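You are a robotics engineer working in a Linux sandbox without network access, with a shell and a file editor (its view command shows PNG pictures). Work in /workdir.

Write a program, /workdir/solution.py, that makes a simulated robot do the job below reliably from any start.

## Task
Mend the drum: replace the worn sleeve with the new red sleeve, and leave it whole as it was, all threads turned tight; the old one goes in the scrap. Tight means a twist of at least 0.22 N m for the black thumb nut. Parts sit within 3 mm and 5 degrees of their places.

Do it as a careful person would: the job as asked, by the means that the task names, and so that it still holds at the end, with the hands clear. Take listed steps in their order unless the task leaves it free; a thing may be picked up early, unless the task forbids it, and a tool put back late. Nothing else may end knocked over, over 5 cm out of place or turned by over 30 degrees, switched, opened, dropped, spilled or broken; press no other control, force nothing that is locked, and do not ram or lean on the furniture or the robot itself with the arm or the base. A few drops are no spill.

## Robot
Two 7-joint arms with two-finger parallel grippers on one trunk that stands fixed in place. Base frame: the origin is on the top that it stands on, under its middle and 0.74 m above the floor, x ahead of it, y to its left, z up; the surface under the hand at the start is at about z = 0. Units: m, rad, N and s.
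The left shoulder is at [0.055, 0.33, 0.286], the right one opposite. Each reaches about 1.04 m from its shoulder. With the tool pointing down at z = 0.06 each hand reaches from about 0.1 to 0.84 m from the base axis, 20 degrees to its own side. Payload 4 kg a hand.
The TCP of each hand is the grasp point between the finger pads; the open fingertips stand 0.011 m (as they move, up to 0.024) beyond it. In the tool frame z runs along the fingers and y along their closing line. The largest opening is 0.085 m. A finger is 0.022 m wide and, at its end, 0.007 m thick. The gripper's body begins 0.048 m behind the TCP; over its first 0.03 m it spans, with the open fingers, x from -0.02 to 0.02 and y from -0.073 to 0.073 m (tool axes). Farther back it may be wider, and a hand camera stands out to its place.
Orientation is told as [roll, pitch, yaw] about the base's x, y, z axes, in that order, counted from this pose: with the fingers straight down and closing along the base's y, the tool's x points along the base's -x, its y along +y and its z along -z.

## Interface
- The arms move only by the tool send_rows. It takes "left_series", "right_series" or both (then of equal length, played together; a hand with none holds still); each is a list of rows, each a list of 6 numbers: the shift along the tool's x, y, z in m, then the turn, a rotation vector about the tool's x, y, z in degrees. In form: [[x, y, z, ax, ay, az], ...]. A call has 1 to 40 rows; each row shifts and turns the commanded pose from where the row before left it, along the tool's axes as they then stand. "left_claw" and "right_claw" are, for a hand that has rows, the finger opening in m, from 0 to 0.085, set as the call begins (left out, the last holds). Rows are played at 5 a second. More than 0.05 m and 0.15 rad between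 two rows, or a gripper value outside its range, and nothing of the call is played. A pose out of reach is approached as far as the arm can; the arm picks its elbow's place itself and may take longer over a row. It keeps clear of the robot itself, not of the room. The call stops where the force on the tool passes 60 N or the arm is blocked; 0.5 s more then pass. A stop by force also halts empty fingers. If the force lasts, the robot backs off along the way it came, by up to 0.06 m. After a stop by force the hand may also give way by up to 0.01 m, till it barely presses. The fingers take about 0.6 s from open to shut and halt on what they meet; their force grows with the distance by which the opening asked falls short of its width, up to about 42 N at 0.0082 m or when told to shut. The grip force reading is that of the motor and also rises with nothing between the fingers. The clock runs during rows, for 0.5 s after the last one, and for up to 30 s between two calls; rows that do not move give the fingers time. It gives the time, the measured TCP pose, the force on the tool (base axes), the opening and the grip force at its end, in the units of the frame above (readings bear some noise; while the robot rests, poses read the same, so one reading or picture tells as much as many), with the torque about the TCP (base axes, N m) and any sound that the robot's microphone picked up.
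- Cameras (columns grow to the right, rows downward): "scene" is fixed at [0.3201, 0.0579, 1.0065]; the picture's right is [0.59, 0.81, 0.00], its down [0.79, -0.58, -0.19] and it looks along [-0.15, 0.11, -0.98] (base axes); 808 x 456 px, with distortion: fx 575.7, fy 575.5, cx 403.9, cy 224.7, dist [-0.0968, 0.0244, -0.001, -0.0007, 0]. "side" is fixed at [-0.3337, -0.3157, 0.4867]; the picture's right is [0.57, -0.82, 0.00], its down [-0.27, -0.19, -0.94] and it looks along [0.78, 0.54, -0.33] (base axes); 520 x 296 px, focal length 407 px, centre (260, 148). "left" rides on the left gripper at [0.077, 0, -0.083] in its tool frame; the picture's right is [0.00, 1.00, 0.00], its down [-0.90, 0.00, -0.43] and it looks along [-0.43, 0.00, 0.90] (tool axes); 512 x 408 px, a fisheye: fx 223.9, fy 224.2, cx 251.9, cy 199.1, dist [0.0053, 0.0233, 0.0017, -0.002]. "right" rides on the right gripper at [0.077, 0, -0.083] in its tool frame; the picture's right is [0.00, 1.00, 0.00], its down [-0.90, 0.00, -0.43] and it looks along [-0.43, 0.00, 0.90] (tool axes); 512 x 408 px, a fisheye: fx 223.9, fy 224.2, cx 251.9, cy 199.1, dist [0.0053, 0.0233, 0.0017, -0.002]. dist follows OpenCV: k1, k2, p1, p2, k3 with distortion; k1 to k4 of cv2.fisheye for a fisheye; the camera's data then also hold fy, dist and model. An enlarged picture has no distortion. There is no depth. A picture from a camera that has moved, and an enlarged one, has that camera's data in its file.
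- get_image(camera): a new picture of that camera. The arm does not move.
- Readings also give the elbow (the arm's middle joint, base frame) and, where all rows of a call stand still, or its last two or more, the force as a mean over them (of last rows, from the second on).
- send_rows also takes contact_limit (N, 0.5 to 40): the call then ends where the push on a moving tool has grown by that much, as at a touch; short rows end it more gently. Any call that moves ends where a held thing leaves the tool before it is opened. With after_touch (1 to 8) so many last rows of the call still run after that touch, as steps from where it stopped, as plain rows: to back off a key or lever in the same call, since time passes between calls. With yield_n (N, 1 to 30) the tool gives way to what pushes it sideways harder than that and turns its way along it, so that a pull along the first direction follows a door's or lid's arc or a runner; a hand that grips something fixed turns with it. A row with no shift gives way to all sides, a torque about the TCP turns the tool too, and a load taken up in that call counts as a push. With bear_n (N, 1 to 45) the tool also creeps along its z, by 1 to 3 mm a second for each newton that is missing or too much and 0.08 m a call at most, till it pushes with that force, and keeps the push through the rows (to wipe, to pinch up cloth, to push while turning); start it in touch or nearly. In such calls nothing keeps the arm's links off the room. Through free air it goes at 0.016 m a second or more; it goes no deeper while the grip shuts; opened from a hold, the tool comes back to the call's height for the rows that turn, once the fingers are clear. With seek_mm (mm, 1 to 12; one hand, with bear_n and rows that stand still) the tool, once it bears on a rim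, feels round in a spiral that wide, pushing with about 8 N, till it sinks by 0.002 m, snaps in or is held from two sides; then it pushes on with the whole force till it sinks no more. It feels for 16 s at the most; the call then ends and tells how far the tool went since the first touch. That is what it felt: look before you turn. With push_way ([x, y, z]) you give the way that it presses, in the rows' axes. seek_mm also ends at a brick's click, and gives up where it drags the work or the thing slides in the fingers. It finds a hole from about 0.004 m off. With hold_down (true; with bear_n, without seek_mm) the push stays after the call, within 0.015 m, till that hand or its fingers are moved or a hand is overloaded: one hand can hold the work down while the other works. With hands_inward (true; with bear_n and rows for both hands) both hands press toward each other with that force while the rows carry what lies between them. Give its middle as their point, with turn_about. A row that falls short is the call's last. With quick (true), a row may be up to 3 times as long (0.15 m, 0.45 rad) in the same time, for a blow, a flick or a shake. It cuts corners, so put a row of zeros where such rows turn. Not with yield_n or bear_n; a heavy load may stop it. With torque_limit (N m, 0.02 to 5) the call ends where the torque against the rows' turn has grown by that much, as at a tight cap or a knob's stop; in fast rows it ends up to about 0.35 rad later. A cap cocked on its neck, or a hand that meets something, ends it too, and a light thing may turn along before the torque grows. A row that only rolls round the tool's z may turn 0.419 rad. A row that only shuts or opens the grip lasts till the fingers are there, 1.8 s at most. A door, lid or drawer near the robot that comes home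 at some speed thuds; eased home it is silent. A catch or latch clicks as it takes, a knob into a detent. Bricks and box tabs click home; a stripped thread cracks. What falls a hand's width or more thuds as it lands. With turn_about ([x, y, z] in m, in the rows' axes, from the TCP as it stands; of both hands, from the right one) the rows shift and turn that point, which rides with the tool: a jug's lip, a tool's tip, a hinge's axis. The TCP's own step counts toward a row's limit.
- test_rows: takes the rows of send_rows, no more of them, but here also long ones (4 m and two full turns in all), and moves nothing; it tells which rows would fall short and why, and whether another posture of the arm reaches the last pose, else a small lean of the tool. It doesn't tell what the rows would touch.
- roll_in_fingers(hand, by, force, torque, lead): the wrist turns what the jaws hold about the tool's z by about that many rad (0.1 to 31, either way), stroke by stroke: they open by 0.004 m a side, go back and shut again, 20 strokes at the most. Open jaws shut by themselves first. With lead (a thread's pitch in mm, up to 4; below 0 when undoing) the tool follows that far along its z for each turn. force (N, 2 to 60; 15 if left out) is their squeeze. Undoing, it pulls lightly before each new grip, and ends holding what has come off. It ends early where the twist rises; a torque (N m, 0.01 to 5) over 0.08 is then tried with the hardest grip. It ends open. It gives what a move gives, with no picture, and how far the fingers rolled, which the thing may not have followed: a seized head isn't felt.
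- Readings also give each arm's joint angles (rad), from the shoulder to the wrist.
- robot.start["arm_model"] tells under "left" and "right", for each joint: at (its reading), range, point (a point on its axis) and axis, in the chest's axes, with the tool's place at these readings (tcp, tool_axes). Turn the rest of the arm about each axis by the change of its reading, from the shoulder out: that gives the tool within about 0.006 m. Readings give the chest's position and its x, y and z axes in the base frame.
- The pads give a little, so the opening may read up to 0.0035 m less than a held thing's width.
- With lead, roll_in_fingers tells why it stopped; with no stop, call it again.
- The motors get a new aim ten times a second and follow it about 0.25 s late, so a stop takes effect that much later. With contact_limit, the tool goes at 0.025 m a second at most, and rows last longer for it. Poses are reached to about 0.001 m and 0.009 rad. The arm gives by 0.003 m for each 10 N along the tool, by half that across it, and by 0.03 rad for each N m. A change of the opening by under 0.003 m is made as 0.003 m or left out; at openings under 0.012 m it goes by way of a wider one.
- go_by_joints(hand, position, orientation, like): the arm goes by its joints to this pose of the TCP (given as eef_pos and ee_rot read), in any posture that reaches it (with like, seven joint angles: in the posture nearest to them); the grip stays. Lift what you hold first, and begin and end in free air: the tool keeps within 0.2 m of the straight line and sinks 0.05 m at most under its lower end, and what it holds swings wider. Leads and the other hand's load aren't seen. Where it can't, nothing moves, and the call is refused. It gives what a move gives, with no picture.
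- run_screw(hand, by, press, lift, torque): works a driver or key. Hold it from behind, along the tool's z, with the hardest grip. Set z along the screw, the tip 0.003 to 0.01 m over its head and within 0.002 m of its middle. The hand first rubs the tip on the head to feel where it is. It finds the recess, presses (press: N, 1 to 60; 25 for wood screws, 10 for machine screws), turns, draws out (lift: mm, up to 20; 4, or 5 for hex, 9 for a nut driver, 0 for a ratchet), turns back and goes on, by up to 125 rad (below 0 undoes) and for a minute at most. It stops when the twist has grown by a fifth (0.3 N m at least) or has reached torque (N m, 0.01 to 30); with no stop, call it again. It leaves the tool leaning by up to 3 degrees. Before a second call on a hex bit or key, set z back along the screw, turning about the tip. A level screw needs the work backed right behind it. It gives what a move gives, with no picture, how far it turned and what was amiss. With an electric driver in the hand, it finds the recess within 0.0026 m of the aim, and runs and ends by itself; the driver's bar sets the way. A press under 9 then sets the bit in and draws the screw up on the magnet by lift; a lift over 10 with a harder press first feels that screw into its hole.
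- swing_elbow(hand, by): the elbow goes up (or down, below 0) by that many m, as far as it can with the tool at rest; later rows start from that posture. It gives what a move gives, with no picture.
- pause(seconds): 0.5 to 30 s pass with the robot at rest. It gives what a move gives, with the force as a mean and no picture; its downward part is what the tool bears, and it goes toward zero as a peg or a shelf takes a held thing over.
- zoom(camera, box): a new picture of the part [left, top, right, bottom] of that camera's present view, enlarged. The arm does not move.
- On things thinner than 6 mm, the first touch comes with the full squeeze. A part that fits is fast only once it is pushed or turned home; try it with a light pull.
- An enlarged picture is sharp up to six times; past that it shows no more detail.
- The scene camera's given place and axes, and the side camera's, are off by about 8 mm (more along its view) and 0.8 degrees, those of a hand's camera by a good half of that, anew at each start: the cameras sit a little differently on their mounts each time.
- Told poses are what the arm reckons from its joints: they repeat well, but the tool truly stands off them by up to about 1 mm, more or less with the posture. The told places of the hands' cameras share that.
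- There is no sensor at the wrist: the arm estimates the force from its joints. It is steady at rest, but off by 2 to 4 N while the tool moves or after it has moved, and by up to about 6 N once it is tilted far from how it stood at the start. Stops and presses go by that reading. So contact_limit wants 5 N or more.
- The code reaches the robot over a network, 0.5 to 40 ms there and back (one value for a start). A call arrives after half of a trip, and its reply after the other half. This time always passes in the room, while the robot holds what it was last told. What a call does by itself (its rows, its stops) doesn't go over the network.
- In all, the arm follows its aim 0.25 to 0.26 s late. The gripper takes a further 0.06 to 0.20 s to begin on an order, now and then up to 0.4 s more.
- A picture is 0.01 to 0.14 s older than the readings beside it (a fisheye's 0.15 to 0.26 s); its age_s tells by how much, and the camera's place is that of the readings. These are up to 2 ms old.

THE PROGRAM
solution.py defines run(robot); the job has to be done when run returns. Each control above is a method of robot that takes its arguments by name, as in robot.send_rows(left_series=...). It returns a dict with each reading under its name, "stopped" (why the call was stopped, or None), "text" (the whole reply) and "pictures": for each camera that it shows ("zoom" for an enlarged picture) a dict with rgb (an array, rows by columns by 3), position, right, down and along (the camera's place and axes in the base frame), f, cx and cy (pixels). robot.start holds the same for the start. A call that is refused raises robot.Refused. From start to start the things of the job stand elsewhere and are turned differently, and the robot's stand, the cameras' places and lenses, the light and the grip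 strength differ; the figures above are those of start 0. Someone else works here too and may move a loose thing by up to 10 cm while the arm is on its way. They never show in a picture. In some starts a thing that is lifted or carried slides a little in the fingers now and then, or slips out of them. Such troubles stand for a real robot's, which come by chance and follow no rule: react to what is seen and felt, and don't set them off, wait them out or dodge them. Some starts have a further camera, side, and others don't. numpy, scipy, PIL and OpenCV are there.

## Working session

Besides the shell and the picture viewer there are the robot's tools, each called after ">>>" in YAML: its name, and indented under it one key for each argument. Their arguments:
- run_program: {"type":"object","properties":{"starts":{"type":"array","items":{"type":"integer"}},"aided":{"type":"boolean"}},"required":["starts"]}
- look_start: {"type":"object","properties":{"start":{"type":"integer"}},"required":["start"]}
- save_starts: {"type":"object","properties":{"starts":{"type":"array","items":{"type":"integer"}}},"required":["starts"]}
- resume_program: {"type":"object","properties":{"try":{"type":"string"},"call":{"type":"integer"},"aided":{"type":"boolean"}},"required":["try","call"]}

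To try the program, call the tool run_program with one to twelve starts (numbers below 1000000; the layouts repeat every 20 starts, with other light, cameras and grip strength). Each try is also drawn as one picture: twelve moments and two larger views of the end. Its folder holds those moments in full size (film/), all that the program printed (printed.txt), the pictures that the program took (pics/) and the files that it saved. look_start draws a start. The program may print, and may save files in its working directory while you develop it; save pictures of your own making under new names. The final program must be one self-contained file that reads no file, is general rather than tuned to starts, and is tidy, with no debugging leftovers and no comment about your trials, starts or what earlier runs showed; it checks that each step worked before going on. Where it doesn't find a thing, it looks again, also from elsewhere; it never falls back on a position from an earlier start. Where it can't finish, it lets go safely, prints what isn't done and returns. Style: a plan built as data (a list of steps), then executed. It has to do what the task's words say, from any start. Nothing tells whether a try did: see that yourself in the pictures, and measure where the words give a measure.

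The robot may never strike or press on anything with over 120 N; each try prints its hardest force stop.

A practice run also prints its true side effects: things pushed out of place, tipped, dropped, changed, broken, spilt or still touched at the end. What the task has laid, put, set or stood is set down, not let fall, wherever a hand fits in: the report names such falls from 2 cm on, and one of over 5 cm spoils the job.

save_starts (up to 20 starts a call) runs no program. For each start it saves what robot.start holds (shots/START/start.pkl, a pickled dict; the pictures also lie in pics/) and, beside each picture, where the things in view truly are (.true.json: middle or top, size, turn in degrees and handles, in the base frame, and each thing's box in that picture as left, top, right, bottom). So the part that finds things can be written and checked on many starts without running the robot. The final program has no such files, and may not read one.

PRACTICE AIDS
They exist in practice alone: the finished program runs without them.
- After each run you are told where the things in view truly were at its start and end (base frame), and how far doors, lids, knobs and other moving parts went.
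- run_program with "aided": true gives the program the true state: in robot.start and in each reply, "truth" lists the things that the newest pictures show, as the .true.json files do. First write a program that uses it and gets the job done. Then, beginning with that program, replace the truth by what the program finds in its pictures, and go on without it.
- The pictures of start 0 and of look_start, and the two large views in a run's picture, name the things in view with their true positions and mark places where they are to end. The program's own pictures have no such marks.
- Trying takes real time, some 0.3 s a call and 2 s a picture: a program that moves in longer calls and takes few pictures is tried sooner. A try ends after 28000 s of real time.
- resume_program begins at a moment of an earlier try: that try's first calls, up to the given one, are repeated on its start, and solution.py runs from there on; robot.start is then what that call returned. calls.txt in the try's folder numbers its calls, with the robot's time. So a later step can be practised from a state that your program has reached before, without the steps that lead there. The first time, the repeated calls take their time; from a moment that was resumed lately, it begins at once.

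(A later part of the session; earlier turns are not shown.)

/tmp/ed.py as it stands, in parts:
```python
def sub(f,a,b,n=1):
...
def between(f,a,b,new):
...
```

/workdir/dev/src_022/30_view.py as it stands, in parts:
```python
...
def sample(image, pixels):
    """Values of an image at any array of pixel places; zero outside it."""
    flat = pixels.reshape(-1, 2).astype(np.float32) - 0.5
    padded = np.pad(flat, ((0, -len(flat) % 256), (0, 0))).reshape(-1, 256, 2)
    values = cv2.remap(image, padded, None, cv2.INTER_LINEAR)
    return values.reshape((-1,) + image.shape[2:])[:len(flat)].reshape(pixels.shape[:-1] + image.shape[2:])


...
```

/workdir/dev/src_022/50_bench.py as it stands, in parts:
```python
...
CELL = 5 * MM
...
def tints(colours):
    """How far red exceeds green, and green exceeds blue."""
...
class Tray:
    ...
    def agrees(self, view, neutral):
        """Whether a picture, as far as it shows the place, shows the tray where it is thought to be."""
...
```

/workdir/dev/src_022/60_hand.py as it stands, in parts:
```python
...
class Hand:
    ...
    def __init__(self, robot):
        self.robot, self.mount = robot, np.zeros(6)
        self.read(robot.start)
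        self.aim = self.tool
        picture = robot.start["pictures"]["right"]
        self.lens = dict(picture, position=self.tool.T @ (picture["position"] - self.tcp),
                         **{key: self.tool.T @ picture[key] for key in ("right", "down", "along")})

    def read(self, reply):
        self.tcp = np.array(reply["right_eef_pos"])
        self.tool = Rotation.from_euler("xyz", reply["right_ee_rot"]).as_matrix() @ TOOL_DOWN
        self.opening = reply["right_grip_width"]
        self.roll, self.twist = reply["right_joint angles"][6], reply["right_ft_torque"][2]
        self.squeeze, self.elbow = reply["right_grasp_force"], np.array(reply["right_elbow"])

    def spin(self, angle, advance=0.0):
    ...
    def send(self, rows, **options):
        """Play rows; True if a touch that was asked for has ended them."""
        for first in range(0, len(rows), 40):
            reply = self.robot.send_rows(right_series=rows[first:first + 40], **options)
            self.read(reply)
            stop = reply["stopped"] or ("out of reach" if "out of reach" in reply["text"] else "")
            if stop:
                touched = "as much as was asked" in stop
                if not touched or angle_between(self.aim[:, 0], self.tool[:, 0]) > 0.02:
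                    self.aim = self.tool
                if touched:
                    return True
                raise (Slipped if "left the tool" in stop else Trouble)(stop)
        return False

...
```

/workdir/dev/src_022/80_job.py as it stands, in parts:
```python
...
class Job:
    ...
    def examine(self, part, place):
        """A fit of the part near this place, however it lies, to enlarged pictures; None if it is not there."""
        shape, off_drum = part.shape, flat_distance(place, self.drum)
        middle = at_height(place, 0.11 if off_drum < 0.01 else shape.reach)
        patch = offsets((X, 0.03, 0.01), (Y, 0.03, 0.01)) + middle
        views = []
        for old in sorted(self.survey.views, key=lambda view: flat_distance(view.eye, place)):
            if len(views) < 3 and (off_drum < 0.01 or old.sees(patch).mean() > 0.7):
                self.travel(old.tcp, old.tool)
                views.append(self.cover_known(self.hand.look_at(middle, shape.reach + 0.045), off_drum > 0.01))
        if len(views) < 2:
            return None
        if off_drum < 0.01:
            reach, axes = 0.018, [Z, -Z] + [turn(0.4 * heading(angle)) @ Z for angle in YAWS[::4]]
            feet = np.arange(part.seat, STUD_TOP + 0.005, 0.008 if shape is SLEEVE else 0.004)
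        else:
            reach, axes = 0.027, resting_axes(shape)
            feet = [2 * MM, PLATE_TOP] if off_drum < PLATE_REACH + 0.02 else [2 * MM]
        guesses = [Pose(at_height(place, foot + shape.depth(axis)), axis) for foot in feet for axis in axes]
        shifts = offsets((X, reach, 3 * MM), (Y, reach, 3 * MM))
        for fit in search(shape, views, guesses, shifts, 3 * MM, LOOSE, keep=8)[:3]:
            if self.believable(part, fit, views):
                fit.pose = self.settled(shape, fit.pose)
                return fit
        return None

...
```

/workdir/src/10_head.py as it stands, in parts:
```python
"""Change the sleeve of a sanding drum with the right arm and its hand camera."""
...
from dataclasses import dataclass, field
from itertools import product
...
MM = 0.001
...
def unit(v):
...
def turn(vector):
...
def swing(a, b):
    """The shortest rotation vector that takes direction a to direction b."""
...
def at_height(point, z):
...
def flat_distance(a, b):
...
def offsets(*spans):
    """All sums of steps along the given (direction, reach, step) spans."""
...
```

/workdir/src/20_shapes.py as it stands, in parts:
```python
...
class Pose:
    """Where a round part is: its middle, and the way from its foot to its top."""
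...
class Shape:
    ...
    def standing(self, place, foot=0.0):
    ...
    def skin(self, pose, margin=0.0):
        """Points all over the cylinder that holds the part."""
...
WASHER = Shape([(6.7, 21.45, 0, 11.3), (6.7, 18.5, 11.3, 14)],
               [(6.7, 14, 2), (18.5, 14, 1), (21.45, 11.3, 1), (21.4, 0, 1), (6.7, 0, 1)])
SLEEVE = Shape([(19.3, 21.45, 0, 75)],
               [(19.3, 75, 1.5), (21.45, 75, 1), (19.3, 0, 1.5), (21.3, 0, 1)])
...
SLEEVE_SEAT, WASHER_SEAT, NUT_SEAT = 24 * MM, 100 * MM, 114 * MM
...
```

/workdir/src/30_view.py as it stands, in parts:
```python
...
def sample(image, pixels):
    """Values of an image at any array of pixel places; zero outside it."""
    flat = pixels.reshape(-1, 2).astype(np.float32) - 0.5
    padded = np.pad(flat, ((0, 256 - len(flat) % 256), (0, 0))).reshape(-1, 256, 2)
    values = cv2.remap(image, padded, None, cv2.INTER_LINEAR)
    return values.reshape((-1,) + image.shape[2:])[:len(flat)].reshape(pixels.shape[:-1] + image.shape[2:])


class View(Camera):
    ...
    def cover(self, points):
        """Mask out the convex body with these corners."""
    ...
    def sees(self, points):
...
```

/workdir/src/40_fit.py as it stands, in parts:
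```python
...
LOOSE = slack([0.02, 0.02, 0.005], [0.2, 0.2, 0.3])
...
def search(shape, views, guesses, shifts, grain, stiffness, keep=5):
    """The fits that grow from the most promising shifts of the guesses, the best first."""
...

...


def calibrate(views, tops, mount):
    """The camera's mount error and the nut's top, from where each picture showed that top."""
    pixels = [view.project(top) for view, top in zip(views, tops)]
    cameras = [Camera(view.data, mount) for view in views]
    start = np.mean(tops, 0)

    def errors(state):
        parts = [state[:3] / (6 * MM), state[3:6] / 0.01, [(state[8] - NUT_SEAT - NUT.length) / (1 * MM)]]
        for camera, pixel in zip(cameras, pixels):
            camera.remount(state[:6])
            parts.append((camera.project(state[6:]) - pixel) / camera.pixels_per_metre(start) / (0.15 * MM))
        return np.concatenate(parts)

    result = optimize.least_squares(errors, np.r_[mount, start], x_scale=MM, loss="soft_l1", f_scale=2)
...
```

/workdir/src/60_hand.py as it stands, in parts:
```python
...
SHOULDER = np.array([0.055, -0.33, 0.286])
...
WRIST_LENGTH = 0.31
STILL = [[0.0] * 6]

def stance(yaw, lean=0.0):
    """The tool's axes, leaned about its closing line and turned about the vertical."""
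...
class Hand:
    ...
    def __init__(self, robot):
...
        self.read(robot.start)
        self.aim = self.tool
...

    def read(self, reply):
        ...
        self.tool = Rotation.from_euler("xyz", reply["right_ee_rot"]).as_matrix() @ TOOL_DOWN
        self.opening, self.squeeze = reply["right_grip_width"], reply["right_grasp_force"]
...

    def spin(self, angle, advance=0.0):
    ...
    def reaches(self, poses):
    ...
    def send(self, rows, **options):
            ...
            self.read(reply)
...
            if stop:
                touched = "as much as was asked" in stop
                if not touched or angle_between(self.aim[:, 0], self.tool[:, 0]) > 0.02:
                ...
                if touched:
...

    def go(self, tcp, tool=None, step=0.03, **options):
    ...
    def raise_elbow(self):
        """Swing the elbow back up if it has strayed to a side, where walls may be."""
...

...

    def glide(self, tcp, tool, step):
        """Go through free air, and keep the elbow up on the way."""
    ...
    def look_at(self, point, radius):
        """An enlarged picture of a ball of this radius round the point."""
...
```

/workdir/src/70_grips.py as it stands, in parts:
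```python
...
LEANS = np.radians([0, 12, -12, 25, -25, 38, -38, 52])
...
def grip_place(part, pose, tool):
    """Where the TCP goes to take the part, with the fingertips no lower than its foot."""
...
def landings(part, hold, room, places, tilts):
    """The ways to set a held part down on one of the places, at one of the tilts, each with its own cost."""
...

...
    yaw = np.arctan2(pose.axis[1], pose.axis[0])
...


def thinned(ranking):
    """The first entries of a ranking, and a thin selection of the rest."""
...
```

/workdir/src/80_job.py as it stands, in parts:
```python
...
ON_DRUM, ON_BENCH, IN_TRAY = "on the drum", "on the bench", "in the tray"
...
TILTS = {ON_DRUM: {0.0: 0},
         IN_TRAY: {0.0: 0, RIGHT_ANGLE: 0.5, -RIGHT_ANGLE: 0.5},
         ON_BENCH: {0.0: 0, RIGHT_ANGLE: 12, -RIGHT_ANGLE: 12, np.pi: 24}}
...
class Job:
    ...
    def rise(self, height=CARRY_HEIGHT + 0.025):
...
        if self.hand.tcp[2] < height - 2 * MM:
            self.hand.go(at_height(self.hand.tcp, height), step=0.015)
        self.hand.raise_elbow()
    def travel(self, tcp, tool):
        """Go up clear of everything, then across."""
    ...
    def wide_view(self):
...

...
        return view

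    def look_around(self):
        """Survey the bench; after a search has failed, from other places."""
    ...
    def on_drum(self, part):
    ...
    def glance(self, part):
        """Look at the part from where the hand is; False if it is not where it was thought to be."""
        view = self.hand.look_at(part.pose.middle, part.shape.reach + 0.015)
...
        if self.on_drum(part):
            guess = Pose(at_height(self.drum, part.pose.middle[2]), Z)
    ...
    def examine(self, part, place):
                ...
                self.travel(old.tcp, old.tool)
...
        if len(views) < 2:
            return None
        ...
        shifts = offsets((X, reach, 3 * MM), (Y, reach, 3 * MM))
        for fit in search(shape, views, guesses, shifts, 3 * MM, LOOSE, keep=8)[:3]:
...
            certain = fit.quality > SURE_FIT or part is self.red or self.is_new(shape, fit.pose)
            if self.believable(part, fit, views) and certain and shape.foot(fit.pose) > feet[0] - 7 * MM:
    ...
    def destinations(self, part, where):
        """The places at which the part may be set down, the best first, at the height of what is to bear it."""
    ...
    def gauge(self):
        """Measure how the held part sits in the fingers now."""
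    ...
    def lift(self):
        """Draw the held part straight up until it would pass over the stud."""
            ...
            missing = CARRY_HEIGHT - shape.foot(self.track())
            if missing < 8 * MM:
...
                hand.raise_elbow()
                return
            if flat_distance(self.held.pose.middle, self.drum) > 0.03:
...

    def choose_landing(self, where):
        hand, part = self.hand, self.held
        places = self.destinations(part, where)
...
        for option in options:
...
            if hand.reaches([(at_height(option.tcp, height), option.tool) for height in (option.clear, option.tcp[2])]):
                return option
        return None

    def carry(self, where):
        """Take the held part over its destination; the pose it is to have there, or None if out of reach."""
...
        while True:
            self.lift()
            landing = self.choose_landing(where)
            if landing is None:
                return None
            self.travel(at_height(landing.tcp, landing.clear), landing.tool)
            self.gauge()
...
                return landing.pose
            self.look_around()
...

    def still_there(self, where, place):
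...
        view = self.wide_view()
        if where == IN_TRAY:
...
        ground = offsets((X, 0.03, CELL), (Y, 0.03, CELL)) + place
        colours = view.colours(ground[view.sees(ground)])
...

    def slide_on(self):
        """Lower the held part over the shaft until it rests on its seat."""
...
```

>>> resume_program:
  try: "023_start25"
  call: 391

```text
start 25: the program ran to its end; ended at 759 s after 9 calls; force stops 0; side effects: none; picture: runs/024_start25/film.png
truly, at the start (base frame, m): red sleeve middle [0.324, -0.038, 0.038], turned 106.0 degrees; clamp washer middle [0.375, 0.16, 0.107], turned -90.0 degrees; black thumb nut middle [0.375, 0.16, 0.125], turned -90.0 degrees; worn sleeve middle [0.375, 0.16, 0.062], turned -90.0 degrees; scrap top [0.382, 0.339, 0.004], turned -71.0 degrees; wide green sleeve middle [0.415, -0.06, 0.038], turned 90.0 degrees; leaflet middle [0.572, 0.075, 0.133], turned -90.0 degrees; scrap tray middle [0.382, 0.339, 0.015], turned -71.0 degrees; domed knob middle [0.345, -0.22, 0.016], turned 90.0 degrees; red cone ring middle [0.415, -0.22, 0.012], turned -90.0 degrees
truly, at the end (base frame, m): rubber core middle [0.375, 0.16, 0.062], turned -90.0 degrees; red sleeve middle [0.375, 0.16, 0.062], turned 107.0 degrees; clamp washer middle [0.407, 0.026, 0.007], turned 175.0 degrees; black thumb nut middle [0.244, 0.16, 0.012], turned 172.0 degrees; worn sleeve middle [0.379, 0.339, 0.042], turned -90.0 degrees; scrap top [0.382, 0.339, 0.004], turned -71.0 degrees; wide green sleeve middle [0.415, -0.06, 0.038], turned 90.0 degrees; leaflet middle [0.572, 0.075, 0.133], turned -90.0 degrees; domed knob middle [0.345, -0.22, 0.016], turned 90.0 degrees; red cone ring middle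 [0.415, -0.22, 0.012], turned -90.0 degrees
start [0.37 0.03 0.19] [ 0.76  0.48 -0.34  1.68 -2.7  -0.99  1.57] el [ 0.2  -0.2   0.66] yaw-easy -1.25 None
right hand would fall short: row 20, 21, 22, 23, 24, 25, 26, 27, 28 (row 20: joint 6, 7 at its end (1 is at the shoulder); short by 0.01 m and 0.122 rad; another posture of the arm reaches the last pose)
   [ 0.35 -0.01  0.22] [ 0.58  0.4  -0.52  1.75 -2.72 -1.04  2.21] el [ 0.2  -0.25  0.68] yaw-easy -0.60 None
   [ 0.34 -0.04  0.24] [ 0.29  0.34 -0.81  1.78 -2.72 -1.12  2.84] el [ 0.19 -0.3   0.68] yaw-easy 0.06 None
   [ 0.32 -0.08  0.27] [-0.15  0.67 -1.65  1.81 -2.37 -1.46  3.06] el [ 0.31 -0.38  0.62] yaw-easy 0.72 None
   [ 0.31 -0.11  0.29] [ 0.02  1.15 -2.21  1.83 -2.15 -2.05  3.06] el [ 0.44 -0.34  0.46] yaw-easy 1.26 None
   [ 0.3  -0.11  0.29] [ 0.02  1.15 -2.21  1.84 -2.15 -2.05  3.06] el [ 0.44 -0.34  0.47] yaw-easy 1.26 None
   [ 0.3  -0.11  0.29] [ 0.02  1.14 -2.21  1.84 -2.16 -2.05  3.06] el [ 0.44 -0.34  0.47] yaw-easy 1.26 None
reset [0.38 0.03 0.35] [ 0.82  0.41 -0.05  1.2   0.02  1.53  2.27] el [ 0.18 -0.21  0.67] yaw-easy 2.29 None
time: 759.4
left_eef_pos: [0.4278, -0.0511, 0.978]
left_ee_rot: [-1.819, -0.812, 0.953]
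left_force: [-4.2, 2.6, 2.5]
left_ft_torque: [0.14, 0.92, 0.38]
left_grip_width: 0.0852
left_grasp_force: 0.1
le
```

```bash
cd /workdir && dev/lg.sh 023_start22 "546.4  grip" 8 150; python - <<'E'
exec(open('/workdir/dev/ed.py').read())
sub('30_view.py','-len(flat) % 256','256 - len(flat) % 256')
sub('60_hand.py','''        self.robot, self.mount = robot, np.zeros(6)
''','''        self.robot, self.mount, self.stuck = robot, np.zeros(6), False
''')
sub('60_hand.py','''        self.opening = reply["right_grip_width"]
        self.roll, self.twist = reply["right_joint angles"][6], reply["right_ft_torque"][2]
        self.squeeze, self.elbow = reply["right_grasp_force"], np.array(reply["right_elbow"])
''','''        self.opening, self.squeeze = reply["right_grip_width"], reply["right_grasp_force"]
        self.bend, self.roll = reply["right_joint angles"][5:]
        self.twist, self.elbow = reply["right_ft_torque"][2], np.array(reply["right_elbow"])
''')
sub('60_hand.py','''            stop = reply["stopped"] or ("out of reach" if "out of reach" in reply["text"] else "")
            if stop:
''','''            self.stuck = "out of reach" in reply["text"]
            stop = reply["stopped"] or ("out of reach" if self.stuck else "")
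            if stop:
''')
sub('60_hand.py','''    def glide(self''','''    def untangle(self):
        """Go by the joints to a posture like the first one if a move has stuck or the wrist has flipped over."""
        if self.stuck or (self.bend < 0 and self.tool[2, 2] < -0.85):
            with suppress(Trouble):
                self.go(at_height(self.tcp, HOME[2]), step=0.015)
            with suppress(self.robot.Refused):
                self.read(self.robot.go_by_joints(hand="right", position=HOME.tolist(), orientation=[0, 0, 0],
                                                  like=list(self.robot.start["right_joint angles"])))
            self.aim, self.stuck = self.tool, False

    def glide(self''')
sub('60_hand.py','WRIST_LENGTH = 0.31\n','HOME = np.array([0.25, -0.02, 0.34])\nWRIST_LENGTH = 0.31\n')
sub('10_head.py','from dataclasses','from contextlib import suppress\nfrom dataclasses')
sub('80_job.py','''        if self.hand.tcp[2] < height - 2 * MM:
''','''        self.hand.untangle()
        if self.hand.tcp[2] < height - 2 * MM:
''')
sub('80_job.py','''            if missing < 8 * MM:
                hand.raise_elbow()
''','''            if missing < 8 * MM:
                hand.untangle()
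                hand.raise_elbow()
''')
between('80_job.py','    def cover_known(','    def look_around','''    def cover_known(self, view, wanted=lambda place: True):
        """Mask out the things whose places are known, or those of them that are wanted."""
        things = [(part.shape, part.pose) for part in self.parts.values()
                  if part.pose is not None and not self.on_drum(part)]
        things += [(SLEEVE, SLEEVE.standing(self.drum, SLEEVE_SEAT)), (WASHER, WASHER.standing(self.drum, WASHER_SEAT))]
        for shape, pose in things:
            if wanted(pose.middle):
                view.cover(shape.skin(pose, 2 * MM))
        return view

''')
sub('80_job.py','''        view = self.hand.look_at(part.pose.middle, part.shape.reach + 0.015)
''','''        view = self.hand.look_at(part.pose.middle, part.shape.reach + 0.015)
        distance = flat_distance(view.eye, part.pose.middle)
        self.cover_known(view, lambda place: flat_distance(view.eye, place) < distance - 0.01)
''')
sub('80_job.py','''                views.append(self.cover_known(self.hand.look_at(middle, shape.reach + 0.045), off_drum > 0.01))
''','''                view = self.hand.look_at(middle, shape.reach + 0.045)
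                views.append(self.cover_known(view, lambda other: flat_distance(other, place) > 0.01))
''')
sub('80_job.py','''LOOSE, keep=8)[:3]:
''','''LOOSE, keep=8)[:3]:
            fit = polish(shape, views, fit)
''')
sub('40_fit.py','''def calibrate(''','''def polish(shape, views, fit):
    """The best of a fit and of its neighbours, among them those that have the part upside down."""
    frame = turn(swing(Z, fit.pose.axis))
    axes = [way * frame @ unit(Z + lean) for way in (1, -1) for lean in offsets((X, 0.2, 0.2), (Y, 0.2, 0.2))]
    shifts = offsets(*((direction, 4 * MM, 2 * MM) for direction in (X, Y, Z)))
    rivals = search(shape, views, [Pose(fit.pose.middle, axis) for axis in axes], shifts, 2 * MM, LOOSE)
    return max(fit, rivals[0], key=lambda fit: fit.evidence)


def calibrate(''')
between('80_job.py','    def choose_landing(','    def slide_on','''    def choose_landing(self, where):
        hand, part = self.hand, self.held
        places = self.destinations(part, where)
        room = self.room(part, places[0])
        options = landings(part, self.hold, room, places, TILTS[where])
        for option in options:
            option.cost += 0.02 * np.linalg.norm(option.tool - hand.tool)
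            if where == ON_BENCH and abs(option.pose.axis[2]) < 0.1:
                option.cost += righting_cost(part, option.pose, room)
        for option in thinned(sorted(options, key=lambda option: option.cost)):
            if hand.reaches([(at_height(option.tcp, height), option.tool) for height in (option.clear, option.tcp[2])]):
                return option
        return None

    def carry(self, where):
        """Take the held part over its destination; the pose it is to have there, or None if out of reach."""
        surveyed = False
        while True:
            self.lift()
            landing = self.choose_landing(where)
            if landing is None:
                return None
            self.travel(at_height(landing.tcp, landing.clear), landing.tool)
            self.gauge()
            if where == ON_DRUM or surveyed or self.still_there(where, at_height(landing.pose.middle, 0)):
                return landing.pose
            self.look_around()
            surveyed = True

    def still_there(self, where, place):
        """Whether the tray, or bare bench, is still to be seen below the hand."""
        view = self.wide_view()
        if where == IN_TRAY:
            return self.tray.agrees(view, self.survey.neutral)
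        ground = offsets((X, 0.03, CELL), (Y, 0.03, CELL)) + place
        colours = view.colours(ground[view.sees(ground)])
        return len(colours) > 0 and np.std(tints(colours), 1).max() < 0.06

''')
sub('70_grips.py','''def thinned(''','''def righting_cost(part, pose, room):
    """The cost of the best grip from which a part that lies on its side can be stood up."""
    yaw = np.arctan2(pose.axis[1], pose.axis[0])
    return min(room.option(part.shape, pose, grip_place(part, pose, tool), tool).cost
               for tool in (stance(yaw, LEANS.max()), stance(yaw + np.pi, LEANS.min())))


def thinned(''')
E
dev/mkdrop.sh "['aside','worn','slide','back','its stud']" 0.55 3 "its stud"
```

```text
 546.4 grip washer cost 13.08 yaw -1.56 lean -25
 550.5 #277 send 8 pos [254. 49.5 191.3] F [1.6 2.3 -1. ] Tz -0.23 w 58.0 g 0 el 0.18 -0.09 0.61 
 556.2 #278 send 26 pos [253.7 48.9 72.2] F [1. 1.1 -0.7] Tz -0.12 w 58.0 g 0 el 0.20 -0.05 0.56 limit=10 _claw=0.0579 
 556.2 glance washer pic 88 q 0.49 world [254.5 46.6 12.9] tilt 159.9 true [254. 48. 13.] 159
 558.2 #280 send 6 pos [254.5 50.9 57.5] F [0.5 -2.5 2.7] Tz -0.1 w 58.0 g 0 el 0.20 -0.04 0.56 limit=7 
 559.2 #281 send 9 pos [254.1 51. 57.1] F [1.2 -1.6 0.5] Tz -0.17 w 58.0 g 0 el 0.20 -0.04 0.56 limit=7 TOUCH
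 560.7 #282 send 5 pos [254.4 50.8 57.3] F [-0.9 -4.8 1.7] Tz -0.09 w 58.0 g 0 el 0.20 -0.04 0.56 _claw=0.0579 
 563.4 #283 send 11 pos [254.9 52.3 189.8] F [0.9 0.3 -1.9] Tz -0.18 w 58.0 g 0 el 0.18 -0.09 0.61 
1622 solution.py
```

>>> run_program:
  starts: [22,25,31,37,41,46,49,54]
  aided: true

```text
start 22: the program ran to its end; ended at 927 s after 499 calls; force stops 0; side effects: drum worn was dropped, not set down; picture: runs/025_start22/film.png
truly, at the start (base frame, m): red sleeve middle [0.261, -0.033, 0.038], turned 10.0 degrees; clamp washer middle [0.275, 0.11, 0.107], turned -90.0 degrees; black thumb nut middle [0.275, 0.11, 0.125], turned -90.0 degrees; worn sleeve middle [0.275, 0.11, 0.062], turned -90.0 degrees; scrap top [0.194, 0.262, 0.004], turned -81.0 degrees; leaflet middle [0.469, 0.046, 0.133], turned -93.0 degrees; wide green sleeve middle [0.315, -0.11, 0.038], turned 90.0 degrees; scrap tray middle [0.194, 0.262, 0.015], turned -81.0 degrees; red cone ring middle [0.315, -0.27, 0.012], turned -90.0 degrees; domed knob middle [0.245, -0.27, 0.016], turned 90.0 degrees
truly, at the end (base frame, m): red sleeve middle [0.275, 0.109, 0.062], turned 117.0 degrees; clamp washer middle [0.276, 0.11, 0.107], turned 177.0 degrees; black thumb nut middle [0.275, 0.11, 0.133], turned 105.0 degrees; worn sleeve middle [0.196, 0.264, 0.025], turned -90.0 degrees; scrap top [0.194, 0.262, 0.004], turned -81.0 degrees; leaflet middle [0.469, 0.046, 0.133], turned -93.0 degrees; scrap tray middle [0.194, 0.262, 0.015], turned -81.0 degrees; wide green sleeve middle [0.315, -0.11, 0.038], turned 90.0 degrees; domed knob middle [0.245, -0.27, 0.016], turned 90.0 degrees; red cone ring middle [0.315, -0.27, 0.012], turned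 -90.0 degrees
set the washer aside: dropped for practice
put the worn sleeve in the scrap: dropped for practice
slide the red sleeve on: dropped for practice
slide the red sleeve on: something is in the way of the fingers at the red sleeve
slide the red sleeve on: something is in the way of the fingers at the red sleeve
The drum has its new sleeve, and the worn one is in the scrap.
t 926.8 pics 144

start 25: the program ran to its end; ended at 894 s after 477 calls; force stops 0; side effects: none; picture: runs/025_start25/film.png
truly, at the start (base frame, m): red sleeve middle [0.324, -0.038, 0.038], turned 106.0 degrees; clamp washer middle [0.375, 0.16, 0.107], turned -90.0 degrees; black thumb nut middle [0.375, 0.16, 0.125], turned -90.0 degrees; worn sleeve middle [0.375, 0.16, 0.062], turned -90.0 degrees; scrap top [0.382, 0.339, 0.004], turned -71.0 degrees; wide green sleeve middle [0.415, -0.06, 0.038], turned 90.0 degrees; leaflet middle [0.572, 0.075, 0.133], turned -90.0 degrees; scrap tray middle [0.382, 0.339, 0.015], turned -71.0 degrees; domed knob middle [0.345, -0.22, 0.016], turned 90.0 degrees; red cone ring middle [0.415, -0.22, 0.012], turned -90.0 degrees
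truly, at the end (base frame, m): red sleeve middle [0.375, 0.16, 0.062], turned 139.0 degrees; clamp washer middle [0.375, 0.16, 0.107], turned 97.0 degrees; black thumb nut middle [0.375, 0.16, 0.133], turned -112.0 degrees; worn sleeve middle [0.384, 0.34, 0.042], turned -90.0 degrees; scrap top [0.382, 0.339, 0.004], turned -71.0 degrees; leaflet middle [0.572, 0.075, 0.133], turned -90.0 degrees; scrap tray middle [0.382, 0.339, 0.015], turned -71.0 degrees; wide green sleeve middle [0.415, -0.06, 0.038], turned 90.0 degrees; domed knob middle [0.345, -0.22, 0.016], turned 90.0 degrees; red cone ring middle [0.415, -0.22, 0.012], turned -90.0 degrees
put the washer back: dropped for practice
put the washer back: the washer has not stayed where it was put
put the nut on its stud: dropped for practice
The drum has its new sleeve, and the worn one is in the scrap.
t 893.8 pics 133

start 31: the program ran to its end; ended at 816 s after 435 calls; force stops 0; side effects: none; picture: runs/025_start31/film.png
truly, at the start (base frame, m): red sleeve middle [0.222, -0.141, 0.038], turned 99.0 degrees; clamp washer middle [0.202, -0.046, 0.107], turned -135.0 degrees; black thumb nut middle [0.202, -0.046, 0.125], turned -135.0 degrees; worn sleeve middle [0.202, -0.046, 0.062], turned -135.0 degrees; scrap top [0.257, 0.12, 0.004], turned -103.0 degrees; leaflet middle [0.362, -0.216, 0.133], turned -134.0 degrees; scrap tray middle [0.257, 0.12, 0.015], turned -103.0 degrees
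truly, at the end (base frame, m): red sleeve middle [0.201, -0.046, 0.062], turned 74.0 degrees; clamp washer middle [0.202, -0.045, 0.107], turned -60.0 degrees; black thumb nut middle [0.202, -0.046, 0.133], turned 123.0 degrees; worn sleeve middle [0.259, 0.12, 0.042], turned -133.0 degrees; scrap top [0.257, 0.12, 0.004], turned -103.0 degrees; leaflet middle [0.362, -0.216, 0.133], turned -134.0 degrees; scrap tray middle [0.257, 0.12, 0.015], turned -103.0 degrees; wide green sleeve middle [0.074, -0.23, 0.038], turned 45.0 degrees; domed knob middle [-0.088, -0.293, 0.016], turned 45.0 degrees; red cone ring middle [-0.039, -0.343, 0.012], turned -135.0 degrees
set the washer aside: dropped for practice
set the washer aside: the washer is no longer where it was
put the worn sleeve in the scrap: dropped for practice
slide the red sleeve on: dropped for practice
The drum has its new sleeve, and the worn one is in the scrap.
t 815.8 pics 125

start 37: the program ran to its end; ended at 727 s after 387 calls; force stops 0; side effects: none; picture: runs/025_start37/film.png
truly, at the start (base frame, m): red sleeve middle [0.09, -0.064, 0.038], turned -152.0 degrees; clamp washer middle [0.202, -0.046, 0.107], turned -135.0 degrees; black thumb nut middle [0.202, -0.046, 0.125], turned -135.0 degrees; worn sleeve middle [0.202, -0.046, 0.062], turned -135.0 degrees; scrap top [0.332, 0.115, 0.004], turned -126.0 degrees; leaflet middle [0.351, -0.199, 0.133], turned -132.0 degrees; scrap tray middle [0.332, 0.115, 0.015], turned -126.0 degrees; wide green sleeve middle [0.074, -0.23, 0.038], turned 45.0 degrees
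truly, at the end (base frame, m): red sleeve middle [0.201, -0.046, 0.062], turned 148.0 degrees; clamp washer middle [0.202, -0.045, 0.107], turned -90.0 degrees; black thumb nut middle [0.202, -0.046, 0.133], turned 153.0 degrees; worn sleeve middle [0.335, 0.117, 0.042], turned -150.0 degrees; scrap top [0.332, 0.115, 0.004], turned -126.0 degrees; leaflet middle [0.351, -0.199, 0.133], turned -132.0 degrees; wide green sleeve middle [0.074, -0.23, 0.038], turned 45.0 degrees; scrap tray middle [0.332, 0.115, 0.015], turned -126.0 degrees; domed knob middle [-0.088, -0.293, 0.016], turned 45.0 degrees; red cone ring middle [-0.039, -0.343, 0.012], turned -135.0 degrees
set the nut aside: dropped for practice
put the nut on its stud: dropped for practice
The drum has its new sleeve, and the worn one is in the scrap.
t 726.7 pics 103

start 41: the program ran to its end; ended at 850 s after 445 calls; force stops 0; side effects: none; picture: runs/025_start41/film.png
truly, at the start (base frame, m): red sleeve middle [0.306, -0.016, 0.038], turned -146.0 degrees; clamp washer middle [0.325, 0.11, 0.107], turned -90.0 degrees; black thumb nut middle [0.325, 0.11, 0.125], turned -90.0 degrees; worn sleeve middle [0.325, 0.11, 0.062], turned -90.0 degrees; scrap top [0.379, 0.298, 0.004], turned -91.0 degrees; wide green sleeve middle [0.365, -0.11, 0.038], turned 90.0 degrees; scrap tray middle [0.379, 0.298, 0.015], turned -91.0 degrees; leaflet middle [0.566, 0.143, 0.133], turned -87.0 degrees; red cone ring middle [0.365, -0.27, 0.012], turned -90.0 degrees; domed knob middle [0.295, -0.27, 0.016], turned 90.0 degrees
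truly, at the end (base frame, m): red sleeve middle [0.325, 0.11, 0.062], turned -145.0 degrees; clamp washer middle [0.325, 0.11, 0.107], turned -60.0 degrees; black thumb nut middle [0.38, 0.138, 0.017], turned -174.0 degrees; worn sleeve middle [0.38, 0.296, 0.042], turned -75.0 degrees; scrap top [0.379, 0.298, 0.004], turned -91.0 degrees; wide green sleeve middle [0.365, -0.11, 0.038], turned 90.0 degrees; domed knob middle [0.295, -0.27, 0.016], turned 90.0 degrees
put the nut on its stud: dropped for practice
put the nut on its stud: something is in the way of the fingers at the nut
put the nut on its stud: something is in the way of the fingers at the nut
put the nut on its stud: something is in the way of the fingers at the nut
put the nut on its stud: something is in the way of the fingers at the nut
put the nut on its stud: something is in the way of the fingers at the nut
put the nut on its stud: something is in the way of the fingers at the nut
put the nut on its stud: something is in the way of the fingers at the nut
put the nut on its stud: something is in the way of the fingers at the nut
Not done: put the nut on its stud
t 850.5 pics 127

start 46: the program ran to its end; ended at 998 s after 510 calls; force stops 0; side effects: drum worn was dropped, not set down; picture: runs/025_start46/film.png
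truly, at the start (base frame, m): red sleeve middle [0.257, 0.042, 0.038], turned 23.0 degrees; clamp washer middle [0.375, 0.11, 0.107], turned -90.0 degrees; black thumb nut middle [0.375, 0.11, 0.125], turned -90.0 degrees; worn sleeve middle [0.375, 0.11, 0.062], turned -90.0 degrees; scrap top [0.317, 0.258, 0.004], turned -78.0 degrees; wide green sleeve middle [0.415, -0.11, 0.038], turned 90.0 degrees; leaflet middle [0.573, 0.015, 0.133], turned -89.0 degrees; scrap tray middle [0.317, 0.258, 0.015], turned -78.0 degrees; domed knob middle [0.345, -0.27, 0.016], turned 90.0 degrees; red cone ring middle [0.415, -0.27, 0.012], turned -90.0 degrees
truly, at the end (base frame, m): rubber core middle [0.375, 0.11, 0.062], turned -90.0 degrees; red sleeve middle [0.375, 0.11, 0.062], turned -122.0 degrees; clamp washer middle [0.254, 0.022, 0.007], turned 110.0 degrees; black thumb nut middle [0.225, 0.136, 0.012], turned 112.0 degrees; worn sleeve middle [0.316, 0.257, 0.025], turned -75.0 degrees; scrap top [0.317, 0.258, 0.004], turned -78.0 degrees; wide green sleeve middle [0.415, -0.11, 0.038], turned 90.0 degrees; scrap tray middle [0.317, 0.258, 0.015], turned -78.0 degrees; leaflet middle [0.573, 0.015, 0.133], turned -89.0 degrees
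set the washer aside: dropped for practice
put the worn sleeve in the scrap: dropped for practice
slide the red sleeve on: dropped for practice
put the washer back: dropped for practice
put the washer back: the washer is no longer where it was
put the washer back: out of reach
put the washer back: out of reach
put the washer back: out of reach
put the washer back: out of reach
put the washer back: out of reach
put the washer back: out of reach
put the washer back: out of reach
Not done: put the washer back; put the nut on its stud
t 997.9 pics 137

start 49: the program ran to its end; ended at 1506 s after 871 calls; force stops 0; side effects: none; picture: runs/025_start49/film.png
truly, at the start (base frame, m): red sleeve middle [0.241, -0.092, 0.038], turned -67.0 degrees; clamp washer middle [0.375, 0.11, 0.107], turned -90.0 degrees; black thumb nut middle [0.375, 0.11, 0.125], turned -90.0 degrees; worn sleeve middle [0.375, 0.11, 0.062], turned -90.0 degrees; scrap top [0.301, 0.288, 0.004], turned -75.0 degrees; wide green sleeve middle [0.415, -0.11, 0.038], turned 90.0 degrees; scrap tray middle [0.301, 0.288, 0.015], turned -75.0 degrees; red cone ring middle [0.415, -0.27, 0.012], turned -90.0 degrees; leaflet middle [0.62, 0.168, 0.133], turned -87.0 degrees; domed knob middle [0.345, -0.27, 0.016], turned 90.0 degrees; label barrel middle [0.415, -0.34, 0.015], turned -90.0 degrees; brown foot ring middle [0.345, -0.34, 0.011], turned -90.0 degrees
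truly, at the end (base frame, m): red sleeve middle [0.375, 0.11, 0.062], turned -66.0 degrees; clamp washer middle [0.375, 0.111, 0.107], turned -90.0 degrees; black thumb nut middle [0.375, 0.11, 0.133], turned -58.0 degrees; worn sleeve middle [0.282, 0.278, 0.039], turned 101.0 degrees; scrap top [0.301, 0.288, 0.004], turned -75.0 degrees; scrap tray middle [0.301, 0.288, 0.015], turned -75.0 degrees; leaflet middle [0.62, 0.168, 0.133], turned -87.0 degrees; wide green sleeve middle [0.415, -0.11, 0.038], turned 90.0 degrees; red cone ring middle [0.415, -0.27, 0.012], turned -90.0 degrees; domed knob middle [0.354, -0.293, 0.016], turned 85.0 degrees
set the washer aside: stopped in row 16 (right hand): the held thing left the tool; the commanded pose is now the measured one
set the washer aside: dropped for practice
put the worn sleeve in the scrap: dropped for practice
put the worn sleeve in the scrap: the worn sleeve is not to be seen
put the worn sleeve in the scrap: the worn sleeve is not to be seen
put the worn sleeve in the scrap: the worn sleeve is not to be seen
put the worn sleeve in the scrap: the worn sleeve is not to be seen
slide the red sleeve on: dropped for practice
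put the nut on its stud: dropped for practice
put the nut on its stud: the nut is no longer where it was
put the nut on its stud: the nut is no longer where it was
The drum has its new sleeve, and the worn one is in the scrap.
t 1506.0 pics 320

start 54: the program ran to its end; ended at 699 s after 369 calls; force stops 0; side effects: none; picture: runs/025_start54/film.png
truly, at the start (base frame, m): red sleeve middle [0.174, -0.159, 0.038], turned -133.0 degrees; clamp washer middle [0.202, -0.046, 0.107], turned -135.0 degrees; black thumb nut middle [0.202, -0.046, 0.125], turned -135.0 degrees; worn sleeve middle [0.202, -0.046, 0.062], turned -135.0 degrees; scrap top [0.232, 0.12, 0.004], turned -119.0 degrees; leaflet middle [0.42, -0.14, 0.133], turned -132.0 degrees; scrap tray middle [0.232, 0.12, 0.015], turned -119.0 degrees; wide green sleeve middle [0.074, -0.23, 0.038], turned 45.0 degrees
truly, at the end (base frame, m): red sleeve middle [0.201, -0.046, 0.062], turned -132.0 degrees; clamp washer middle [0.201, -0.047, 0.107], turned -133.0 degrees; black thumb nut middle [0.202, -0.046, 0.133], turned -118.0 degrees; worn sleeve middle [0.232, 0.117, 0.042], turned -135.0 degrees; scrap top [0.232, 0.12, 0.004], turned -119.0 degrees; scrap tray middle [0.232, 0.12, 0.015], turned -119.0 degrees; leaflet middle [0.42, -0.14, 0.133], turned -132.0 degrees; wide green sleeve middle [0.074, -0.23, 0.038], turned 45.0 degrees; domed knob middle [-0.088, -0.293, 0.016], turned 45.0 degrees; red cone ring middle [-0.039, -0.343, 0.012], turned -135.0 degrees
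set the washer aside: dropped for practice
slide the red sleeve on: the red sleeve is no longer where it was
put the washer back: dropped for practice
The drum has its new sleeve, and the worn one is in the scrap.
t 699.0 pics 101
```

```bash
cd /workdir && f(){ sed 's/   */ /g; s/\[ /[/g' | cut -c1-${1:-170}; }; for s in 22 46; do echo "=== $s"; awk '/DROP worn/{f=1} /== slide/{f=0} f' runs/025_start$s/log.txt | grep -v " send \| swin " | f 150;  awk '/DROP worn/{f=1} /== slide/{f=0} f' runs/025_start$s/log.txt | tail -9 | f 130; done; echo == 49;  awk '/DROP worn/{f=1} /== slide/{f=0} f' runs/025_start49/log.txt | grep -v " send \| swin " | f 140 | awk 'NR<8 || !/NONE/' | head -24
```

```text
=== 22
 472.4 ## DROP worn sleeve [195.3 260.6 156.5]
 473.9 !! TROUBLE Slipped dropped for practice
 502.1 examine worn sleeve pic 64 q 0.50 world [245.7 282.7 34.1] tilt 82.2 true [222. 275. 41.] 60 [275. 295. 0.]
 513.4 examine worn sleeve pic 67 q 0.63 world [221.9 275.3 37.5] tilt 68.9 true [222. 275. 41.] 60 [220. 280. 0.]
 513.4 test_rows right hand would fall short: row 11, 12, 13, 14, 15 (row 11: the arm would meet the other arm; short by 0.001 m and 0.175 rad; anothe
 513.4 test_rows right hand would fall short: row 5, 6, 7, 8, 9, 10, 11, 12, 13, 14, 15, 16 (row 5: the arm would meet the other arm; short by 0.077 m
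 513.4 grip worn sleeve cost 0.26 yaw -2.83 lean 0
 523.7 glance worn sleeve pic 68 q 0.58 world [219.8 273.7 37.7] tilt 111.2 true [222. 275. 41.] 60
 530.6 gauge worn sleeve pic 69 q 0.85 hold [19.1 0.6 1. ] tilt -120.4 world [221.3 273.7 41.1] foot 3.6 true [222. 275. 42.] 60
 534.5 gauge worn sleeve pic 70 q 0.84 hold [19. 0.9 1. ] tilt -120.6 world [220.5 273.4 201.7] foot 164.0 true [221. 275. 202.] 60
 534.5 test_rows right hand would fall short: row 4, 5, 6, 7, 8, 9 (row 4: the arm would meet the other arm; short by 0.001 m and 0.332 rad; another p
 534.5 landing cost 2.06 yaw -3.13 lean -31 [195. 260. 25.5] tilt 90
 537.2 gauge worn sleeve pic 71 q 0.84 hold [19.3 0.7 1.8] tilt -120.5 world [195.1 260.2 185.9] foot 164.3 true [196. 261. 187.] 90
 537.2 still_there in the tray True
 543.3 gauge worn sleeve pic 73 q 0.86 hold [19.4 0.7 1.3] tilt -120.5 world [194.8 260.4 67. ] foot 45.5 true [195. 261. 67.] 90
 548.2 gauge worn sleeve pic 74 q 0.67 hold [19.1 0.7 1.4] tilt -121.1 world [195.2 260.2 25. ] foot 3.2 true [196. 261. 25.] 90
 552.3 glance worn sleeve pic 75 q 0.85 world [196.1 263.3 25.7] tilt 90.4 true [196. 264. 25.] 90
 537.2 still_there in the tray True
 543.3 #270 send 27 pos [178.8 261. 78. ] F [0. -0.8 -0.5] Tz -0.03 w 42.4 g 10 el 0.21 0.01 0.48 limit=10 
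 543.3 gauge worn sleeve pic 73 q 0.86 hold [19.4 0.7 1.3] tilt -120.5 world [194.8 260.4 67. ] foot 45.5 true [195. 261. 67.] 90
 546.0 #272 send 10 pos [179.1 260.2 42.4] F [-1.4 0.6 0.2] Tz -0.11 w 42.4 g 10 el 0.21 0.02 0.47 limit=7 
 548.2 #273 send 8 pos [179.4 260.8 35.9] F [-0.7 -1.1 3.7] Tz -0.18 w 42.4 g 11 el 0.22 0.02 0.46 limit=6 
 548.2 gauge worn sleeve pic 74 q 0.67 hold [19.1 0.7 1.4] tilt -121.1 world [195.2 260.2 25. ] foot 3.2 true [196. 261. 25.] 90
 550.4 #275 send 5 pos [179.4 260.9 33.7] F [0.3 -1.8 -0.2] Tz -0.24 w 57.6 g 0 el 0.22 0.02 0.46 _claw=0.0579 
 552.3 #276 send 7 pos [178.8 260.5 78.7] F [-0.8 -0.2 -1.6] Tz -0.19 w 57.6 g 0 el 0.21 0.01 0.48 
 552.3 glance worn sleeve pic 75 q 0.85 world [196.1 263.3 25.7] tilt 90.4 true [196. 264. 25.] 90
=== 46
 463.7 ## DROP worn sleeve [318.9 260.1 198. ]
 465.2 !! TROUBLE Slipped dropped for practice
 493.6 examine worn sleeve pic 64 q 0.83 world [338.5 225.8 37.2] tilt 69.6 true [339. 225. 37.] 69 [345. 240. 0.]
 493.6 grip worn sleeve cost 1.36 yaw -0.29 lean -12
 502.9 glance worn sleeve pic 65 q 0.79 world [338.5 226. 37.7] tilt 69.6 true [339. 225. 37.] 69
 509.7 gauge worn sleeve pic 66 q 0.86 hold [19.2 0.2 14. ] tilt -80.2 world [338.6 226.3 37.7] foot 3.8 true [339. 226. 38.] 69
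 513.7 gauge worn sleeve pic 67 q 0.82 hold [18.9 0.2 14.4] tilt -80.2 world [338.1 225.7 199.7] foot 165.7 true [339. 225. 200.] 69
 513.7 landing cost 0.90 yaw -3.14 lean 10 [315. 260. 25.5] tilt 90
 521.5 gauge worn sleeve pic 68 q 0.88 hold [17.5 -0.1 14.2] tilt -80.1 world [313.4 260.9 185.7] foot 164.1 true [314. 261. 186.] 92
 521.5 still_there in the tray False
 543.2 landing cost 1.00 yaw -2.87 lean 10 [315. 255. 25.5] tilt 90
 548.9 gauge worn sleeve pic 76 q 0.79 hold [24.3 -1. 18.5] tilt -84.2 world [322.7 257.6 184.1] foot 159.9 true [316. 254. 187.] 92
 554.8 gauge worn sleeve pic 77 q 0.79 hold [16.7 -0.7 16.7] tilt -80.8 world [306.8 252.5 68.8] foot 46.8 true [307. 252. 71.] 92
 560.7 gauge worn sleeve pic 78 q 0.88 hold [17.4 -0.5 14.1] tilt -81.5 world [315.5 255.3 26.4] foot 4.0 true [316. 255. 26.] 92
 564.5 glance worn sleeve pic 79 q 0.89 world [315.1 257.3 25.4] tilt 90.0 true [316. 257. 25.] 90
 554.8 #281 send 26 pos [288.3 246.7 82.3] F [-1.3 3.6 2.5] Tz -0.11 w 42.1 g 10 el 0.11 -0.01 0.55 limit=10 
 554.8 gauge worn sleeve pic 77 q 0.79 hold [16.7 -0.7 16.7] tilt -80.8 world [306.8 252.5 68.8] foot 46.8 true [307. 252. 71.] 92
 556.7 #283 send 6 pos [296.8 249.6 69.1] F [-0.1 0.4 1.6] Tz -0.13 w 42.1 g 10 el 0.12 -0.00 0.54 limit=10 
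 558.6 #284 send 7 pos [296.6 248.5 45.4] F [-1.9 0.6 2.6] Tz 0.13 w 42.1 g 9 el 0.12 0.01 0.53 limit=7 
 560.7 #285 send 8 pos [296.7 249.6 37.3] F [-1.5 2. 4.3] Tz 0.03 w 42.1 g 10 el 0.12 0.01 0.53 limit=6 
 560.7 gauge worn sleeve pic 78 q 0.88 hold [17.4 -0.5 14.1] tilt -81.5 world [315.5 255.3 26.4] foot 4.0 true [316. 255. 26.] 92
 562.6 #287 send 5 pos [296.7 249.6 36.3] F [-0.6 3. 2. ] Tz 0.01 w 58.5 g 0 el 0.12 0.01 0.52 _claw=0.0579 
 564.5 #288 send 7 pos [296.9 249.8 82.3] F [-2. 1.6 0.7] Tz -0.22 w 58.5 g 0 el 0.12 -0.00 0.55 
 564.5 glance worn sleeve pic 79 q 0.89 world [315.1 257.3 25.4] tilt 90.0 true [316. 257. 25.] 90
== 49
 527.1 ## DROP worn sleeve [312.3 271.5 201.4]
 528.6 !! TROUBLE Slipped dropped for practice
 557.9 examine worn sleeve pic 75 q 0.32 NONE true [339. 280. 44.] 53 [395. 300. 0.]
 568.7 examine worn sleeve pic 78 q 0.47 NONE true [339. 280. 44.] 53 [335. 280. 0.]
 578.7 examine worn sleeve pic 81 q 0.52 NONE true [339. 280. 44.] 53 [376.2 110.5 0. ]
 587.2 examine worn sleeve pic 84 q 0.44 NONE true [339. 280. 44.] 53 [355. 315. 0.]
 597.5 examine worn sleeve pic 87 q 0.41 NONE true [339. 280. 44.] 53 [370. 260. 0.]
 628.1 !! TROUBLE Missing the worn sleeve is not to be seen
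 691.8 !! TROUBLE Missing the worn sleeve is not to be seen
 778.5 !! TROUBLE Missing the worn sleeve is not to be seen
 861.7 !! TROUBLE Missing the worn sleeve is not to be seen
 899.3 examine worn sleeve pic 183 q 0.49 world [341.3 279.4 36.2] tilt 71.7 true [339. 280. 44.] 53 [335. 280. 0.]
 950.1 grip worn sleeve cost 1.63 yaw 0.23 lean -12
 958.4 glance worn sleeve pic 200 q 0.47 world [347.5 280.8 36.1] tilt 108.3 true [339. 280. 44.] 53
 965.4 gauge worn sleeve pic 201 q 0.64 hold [-29.2 -0. 28.7] tilt 120.2 world [360.6 285.3 18. ] foot -23.1 true [339. 280. 44.] 53
 969.9 gauge worn sleeve pic 202 q 0.81 hold [-15.2 -0. 1. ] tilt 116.0 world [342.1 280.8 230.5] foot 190.6 true [339. 280. 232.] 53
 969.9 landing cost 1.36 yaw -2.87 lean 26 [300. 285. 25.5] tilt 90
 976.8 gauge worn sleeve pic 203 q 0.81 hold [-2.1 0.1 10.8] tilt 114.2 world [315.3 289.9 183. ] foot 160.5 true [301. 286. 189.] 90
 976.8 still_there in the tray False
 998.7 landing cost 1.04 yaw -2.86 lean 24 [305. 285. 25.5] tilt 90
1005.0 gauge worn sleeve pic 211 q 0.70 hold [-5.5 1.4 36.8] tilt 108.4 world [312.4 285.4 159.5] foot 134.6 true [291. 281. 190.] 92
1009.9 gauge worn sleeve pic 212 q 0.69 hold [8.4 0.5 26.7] tilt 106.8 world [312.8 287.4 83.7] foot 57.8 true [283. 279. 99.] 92
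1016.3 gauge worn sleeve pic 213 q 0.67 hold [24.4 1.2 21.4] tilt 99.7 world [319.1 288. 32.4] foot 6.6 true [279. 277. 45.] 77
1020.3 glance worn sleeve pic 214 q 0.46 world [315.3 288.7 25.5] tilt 90.0 true [282. 278. 39.] 65
```

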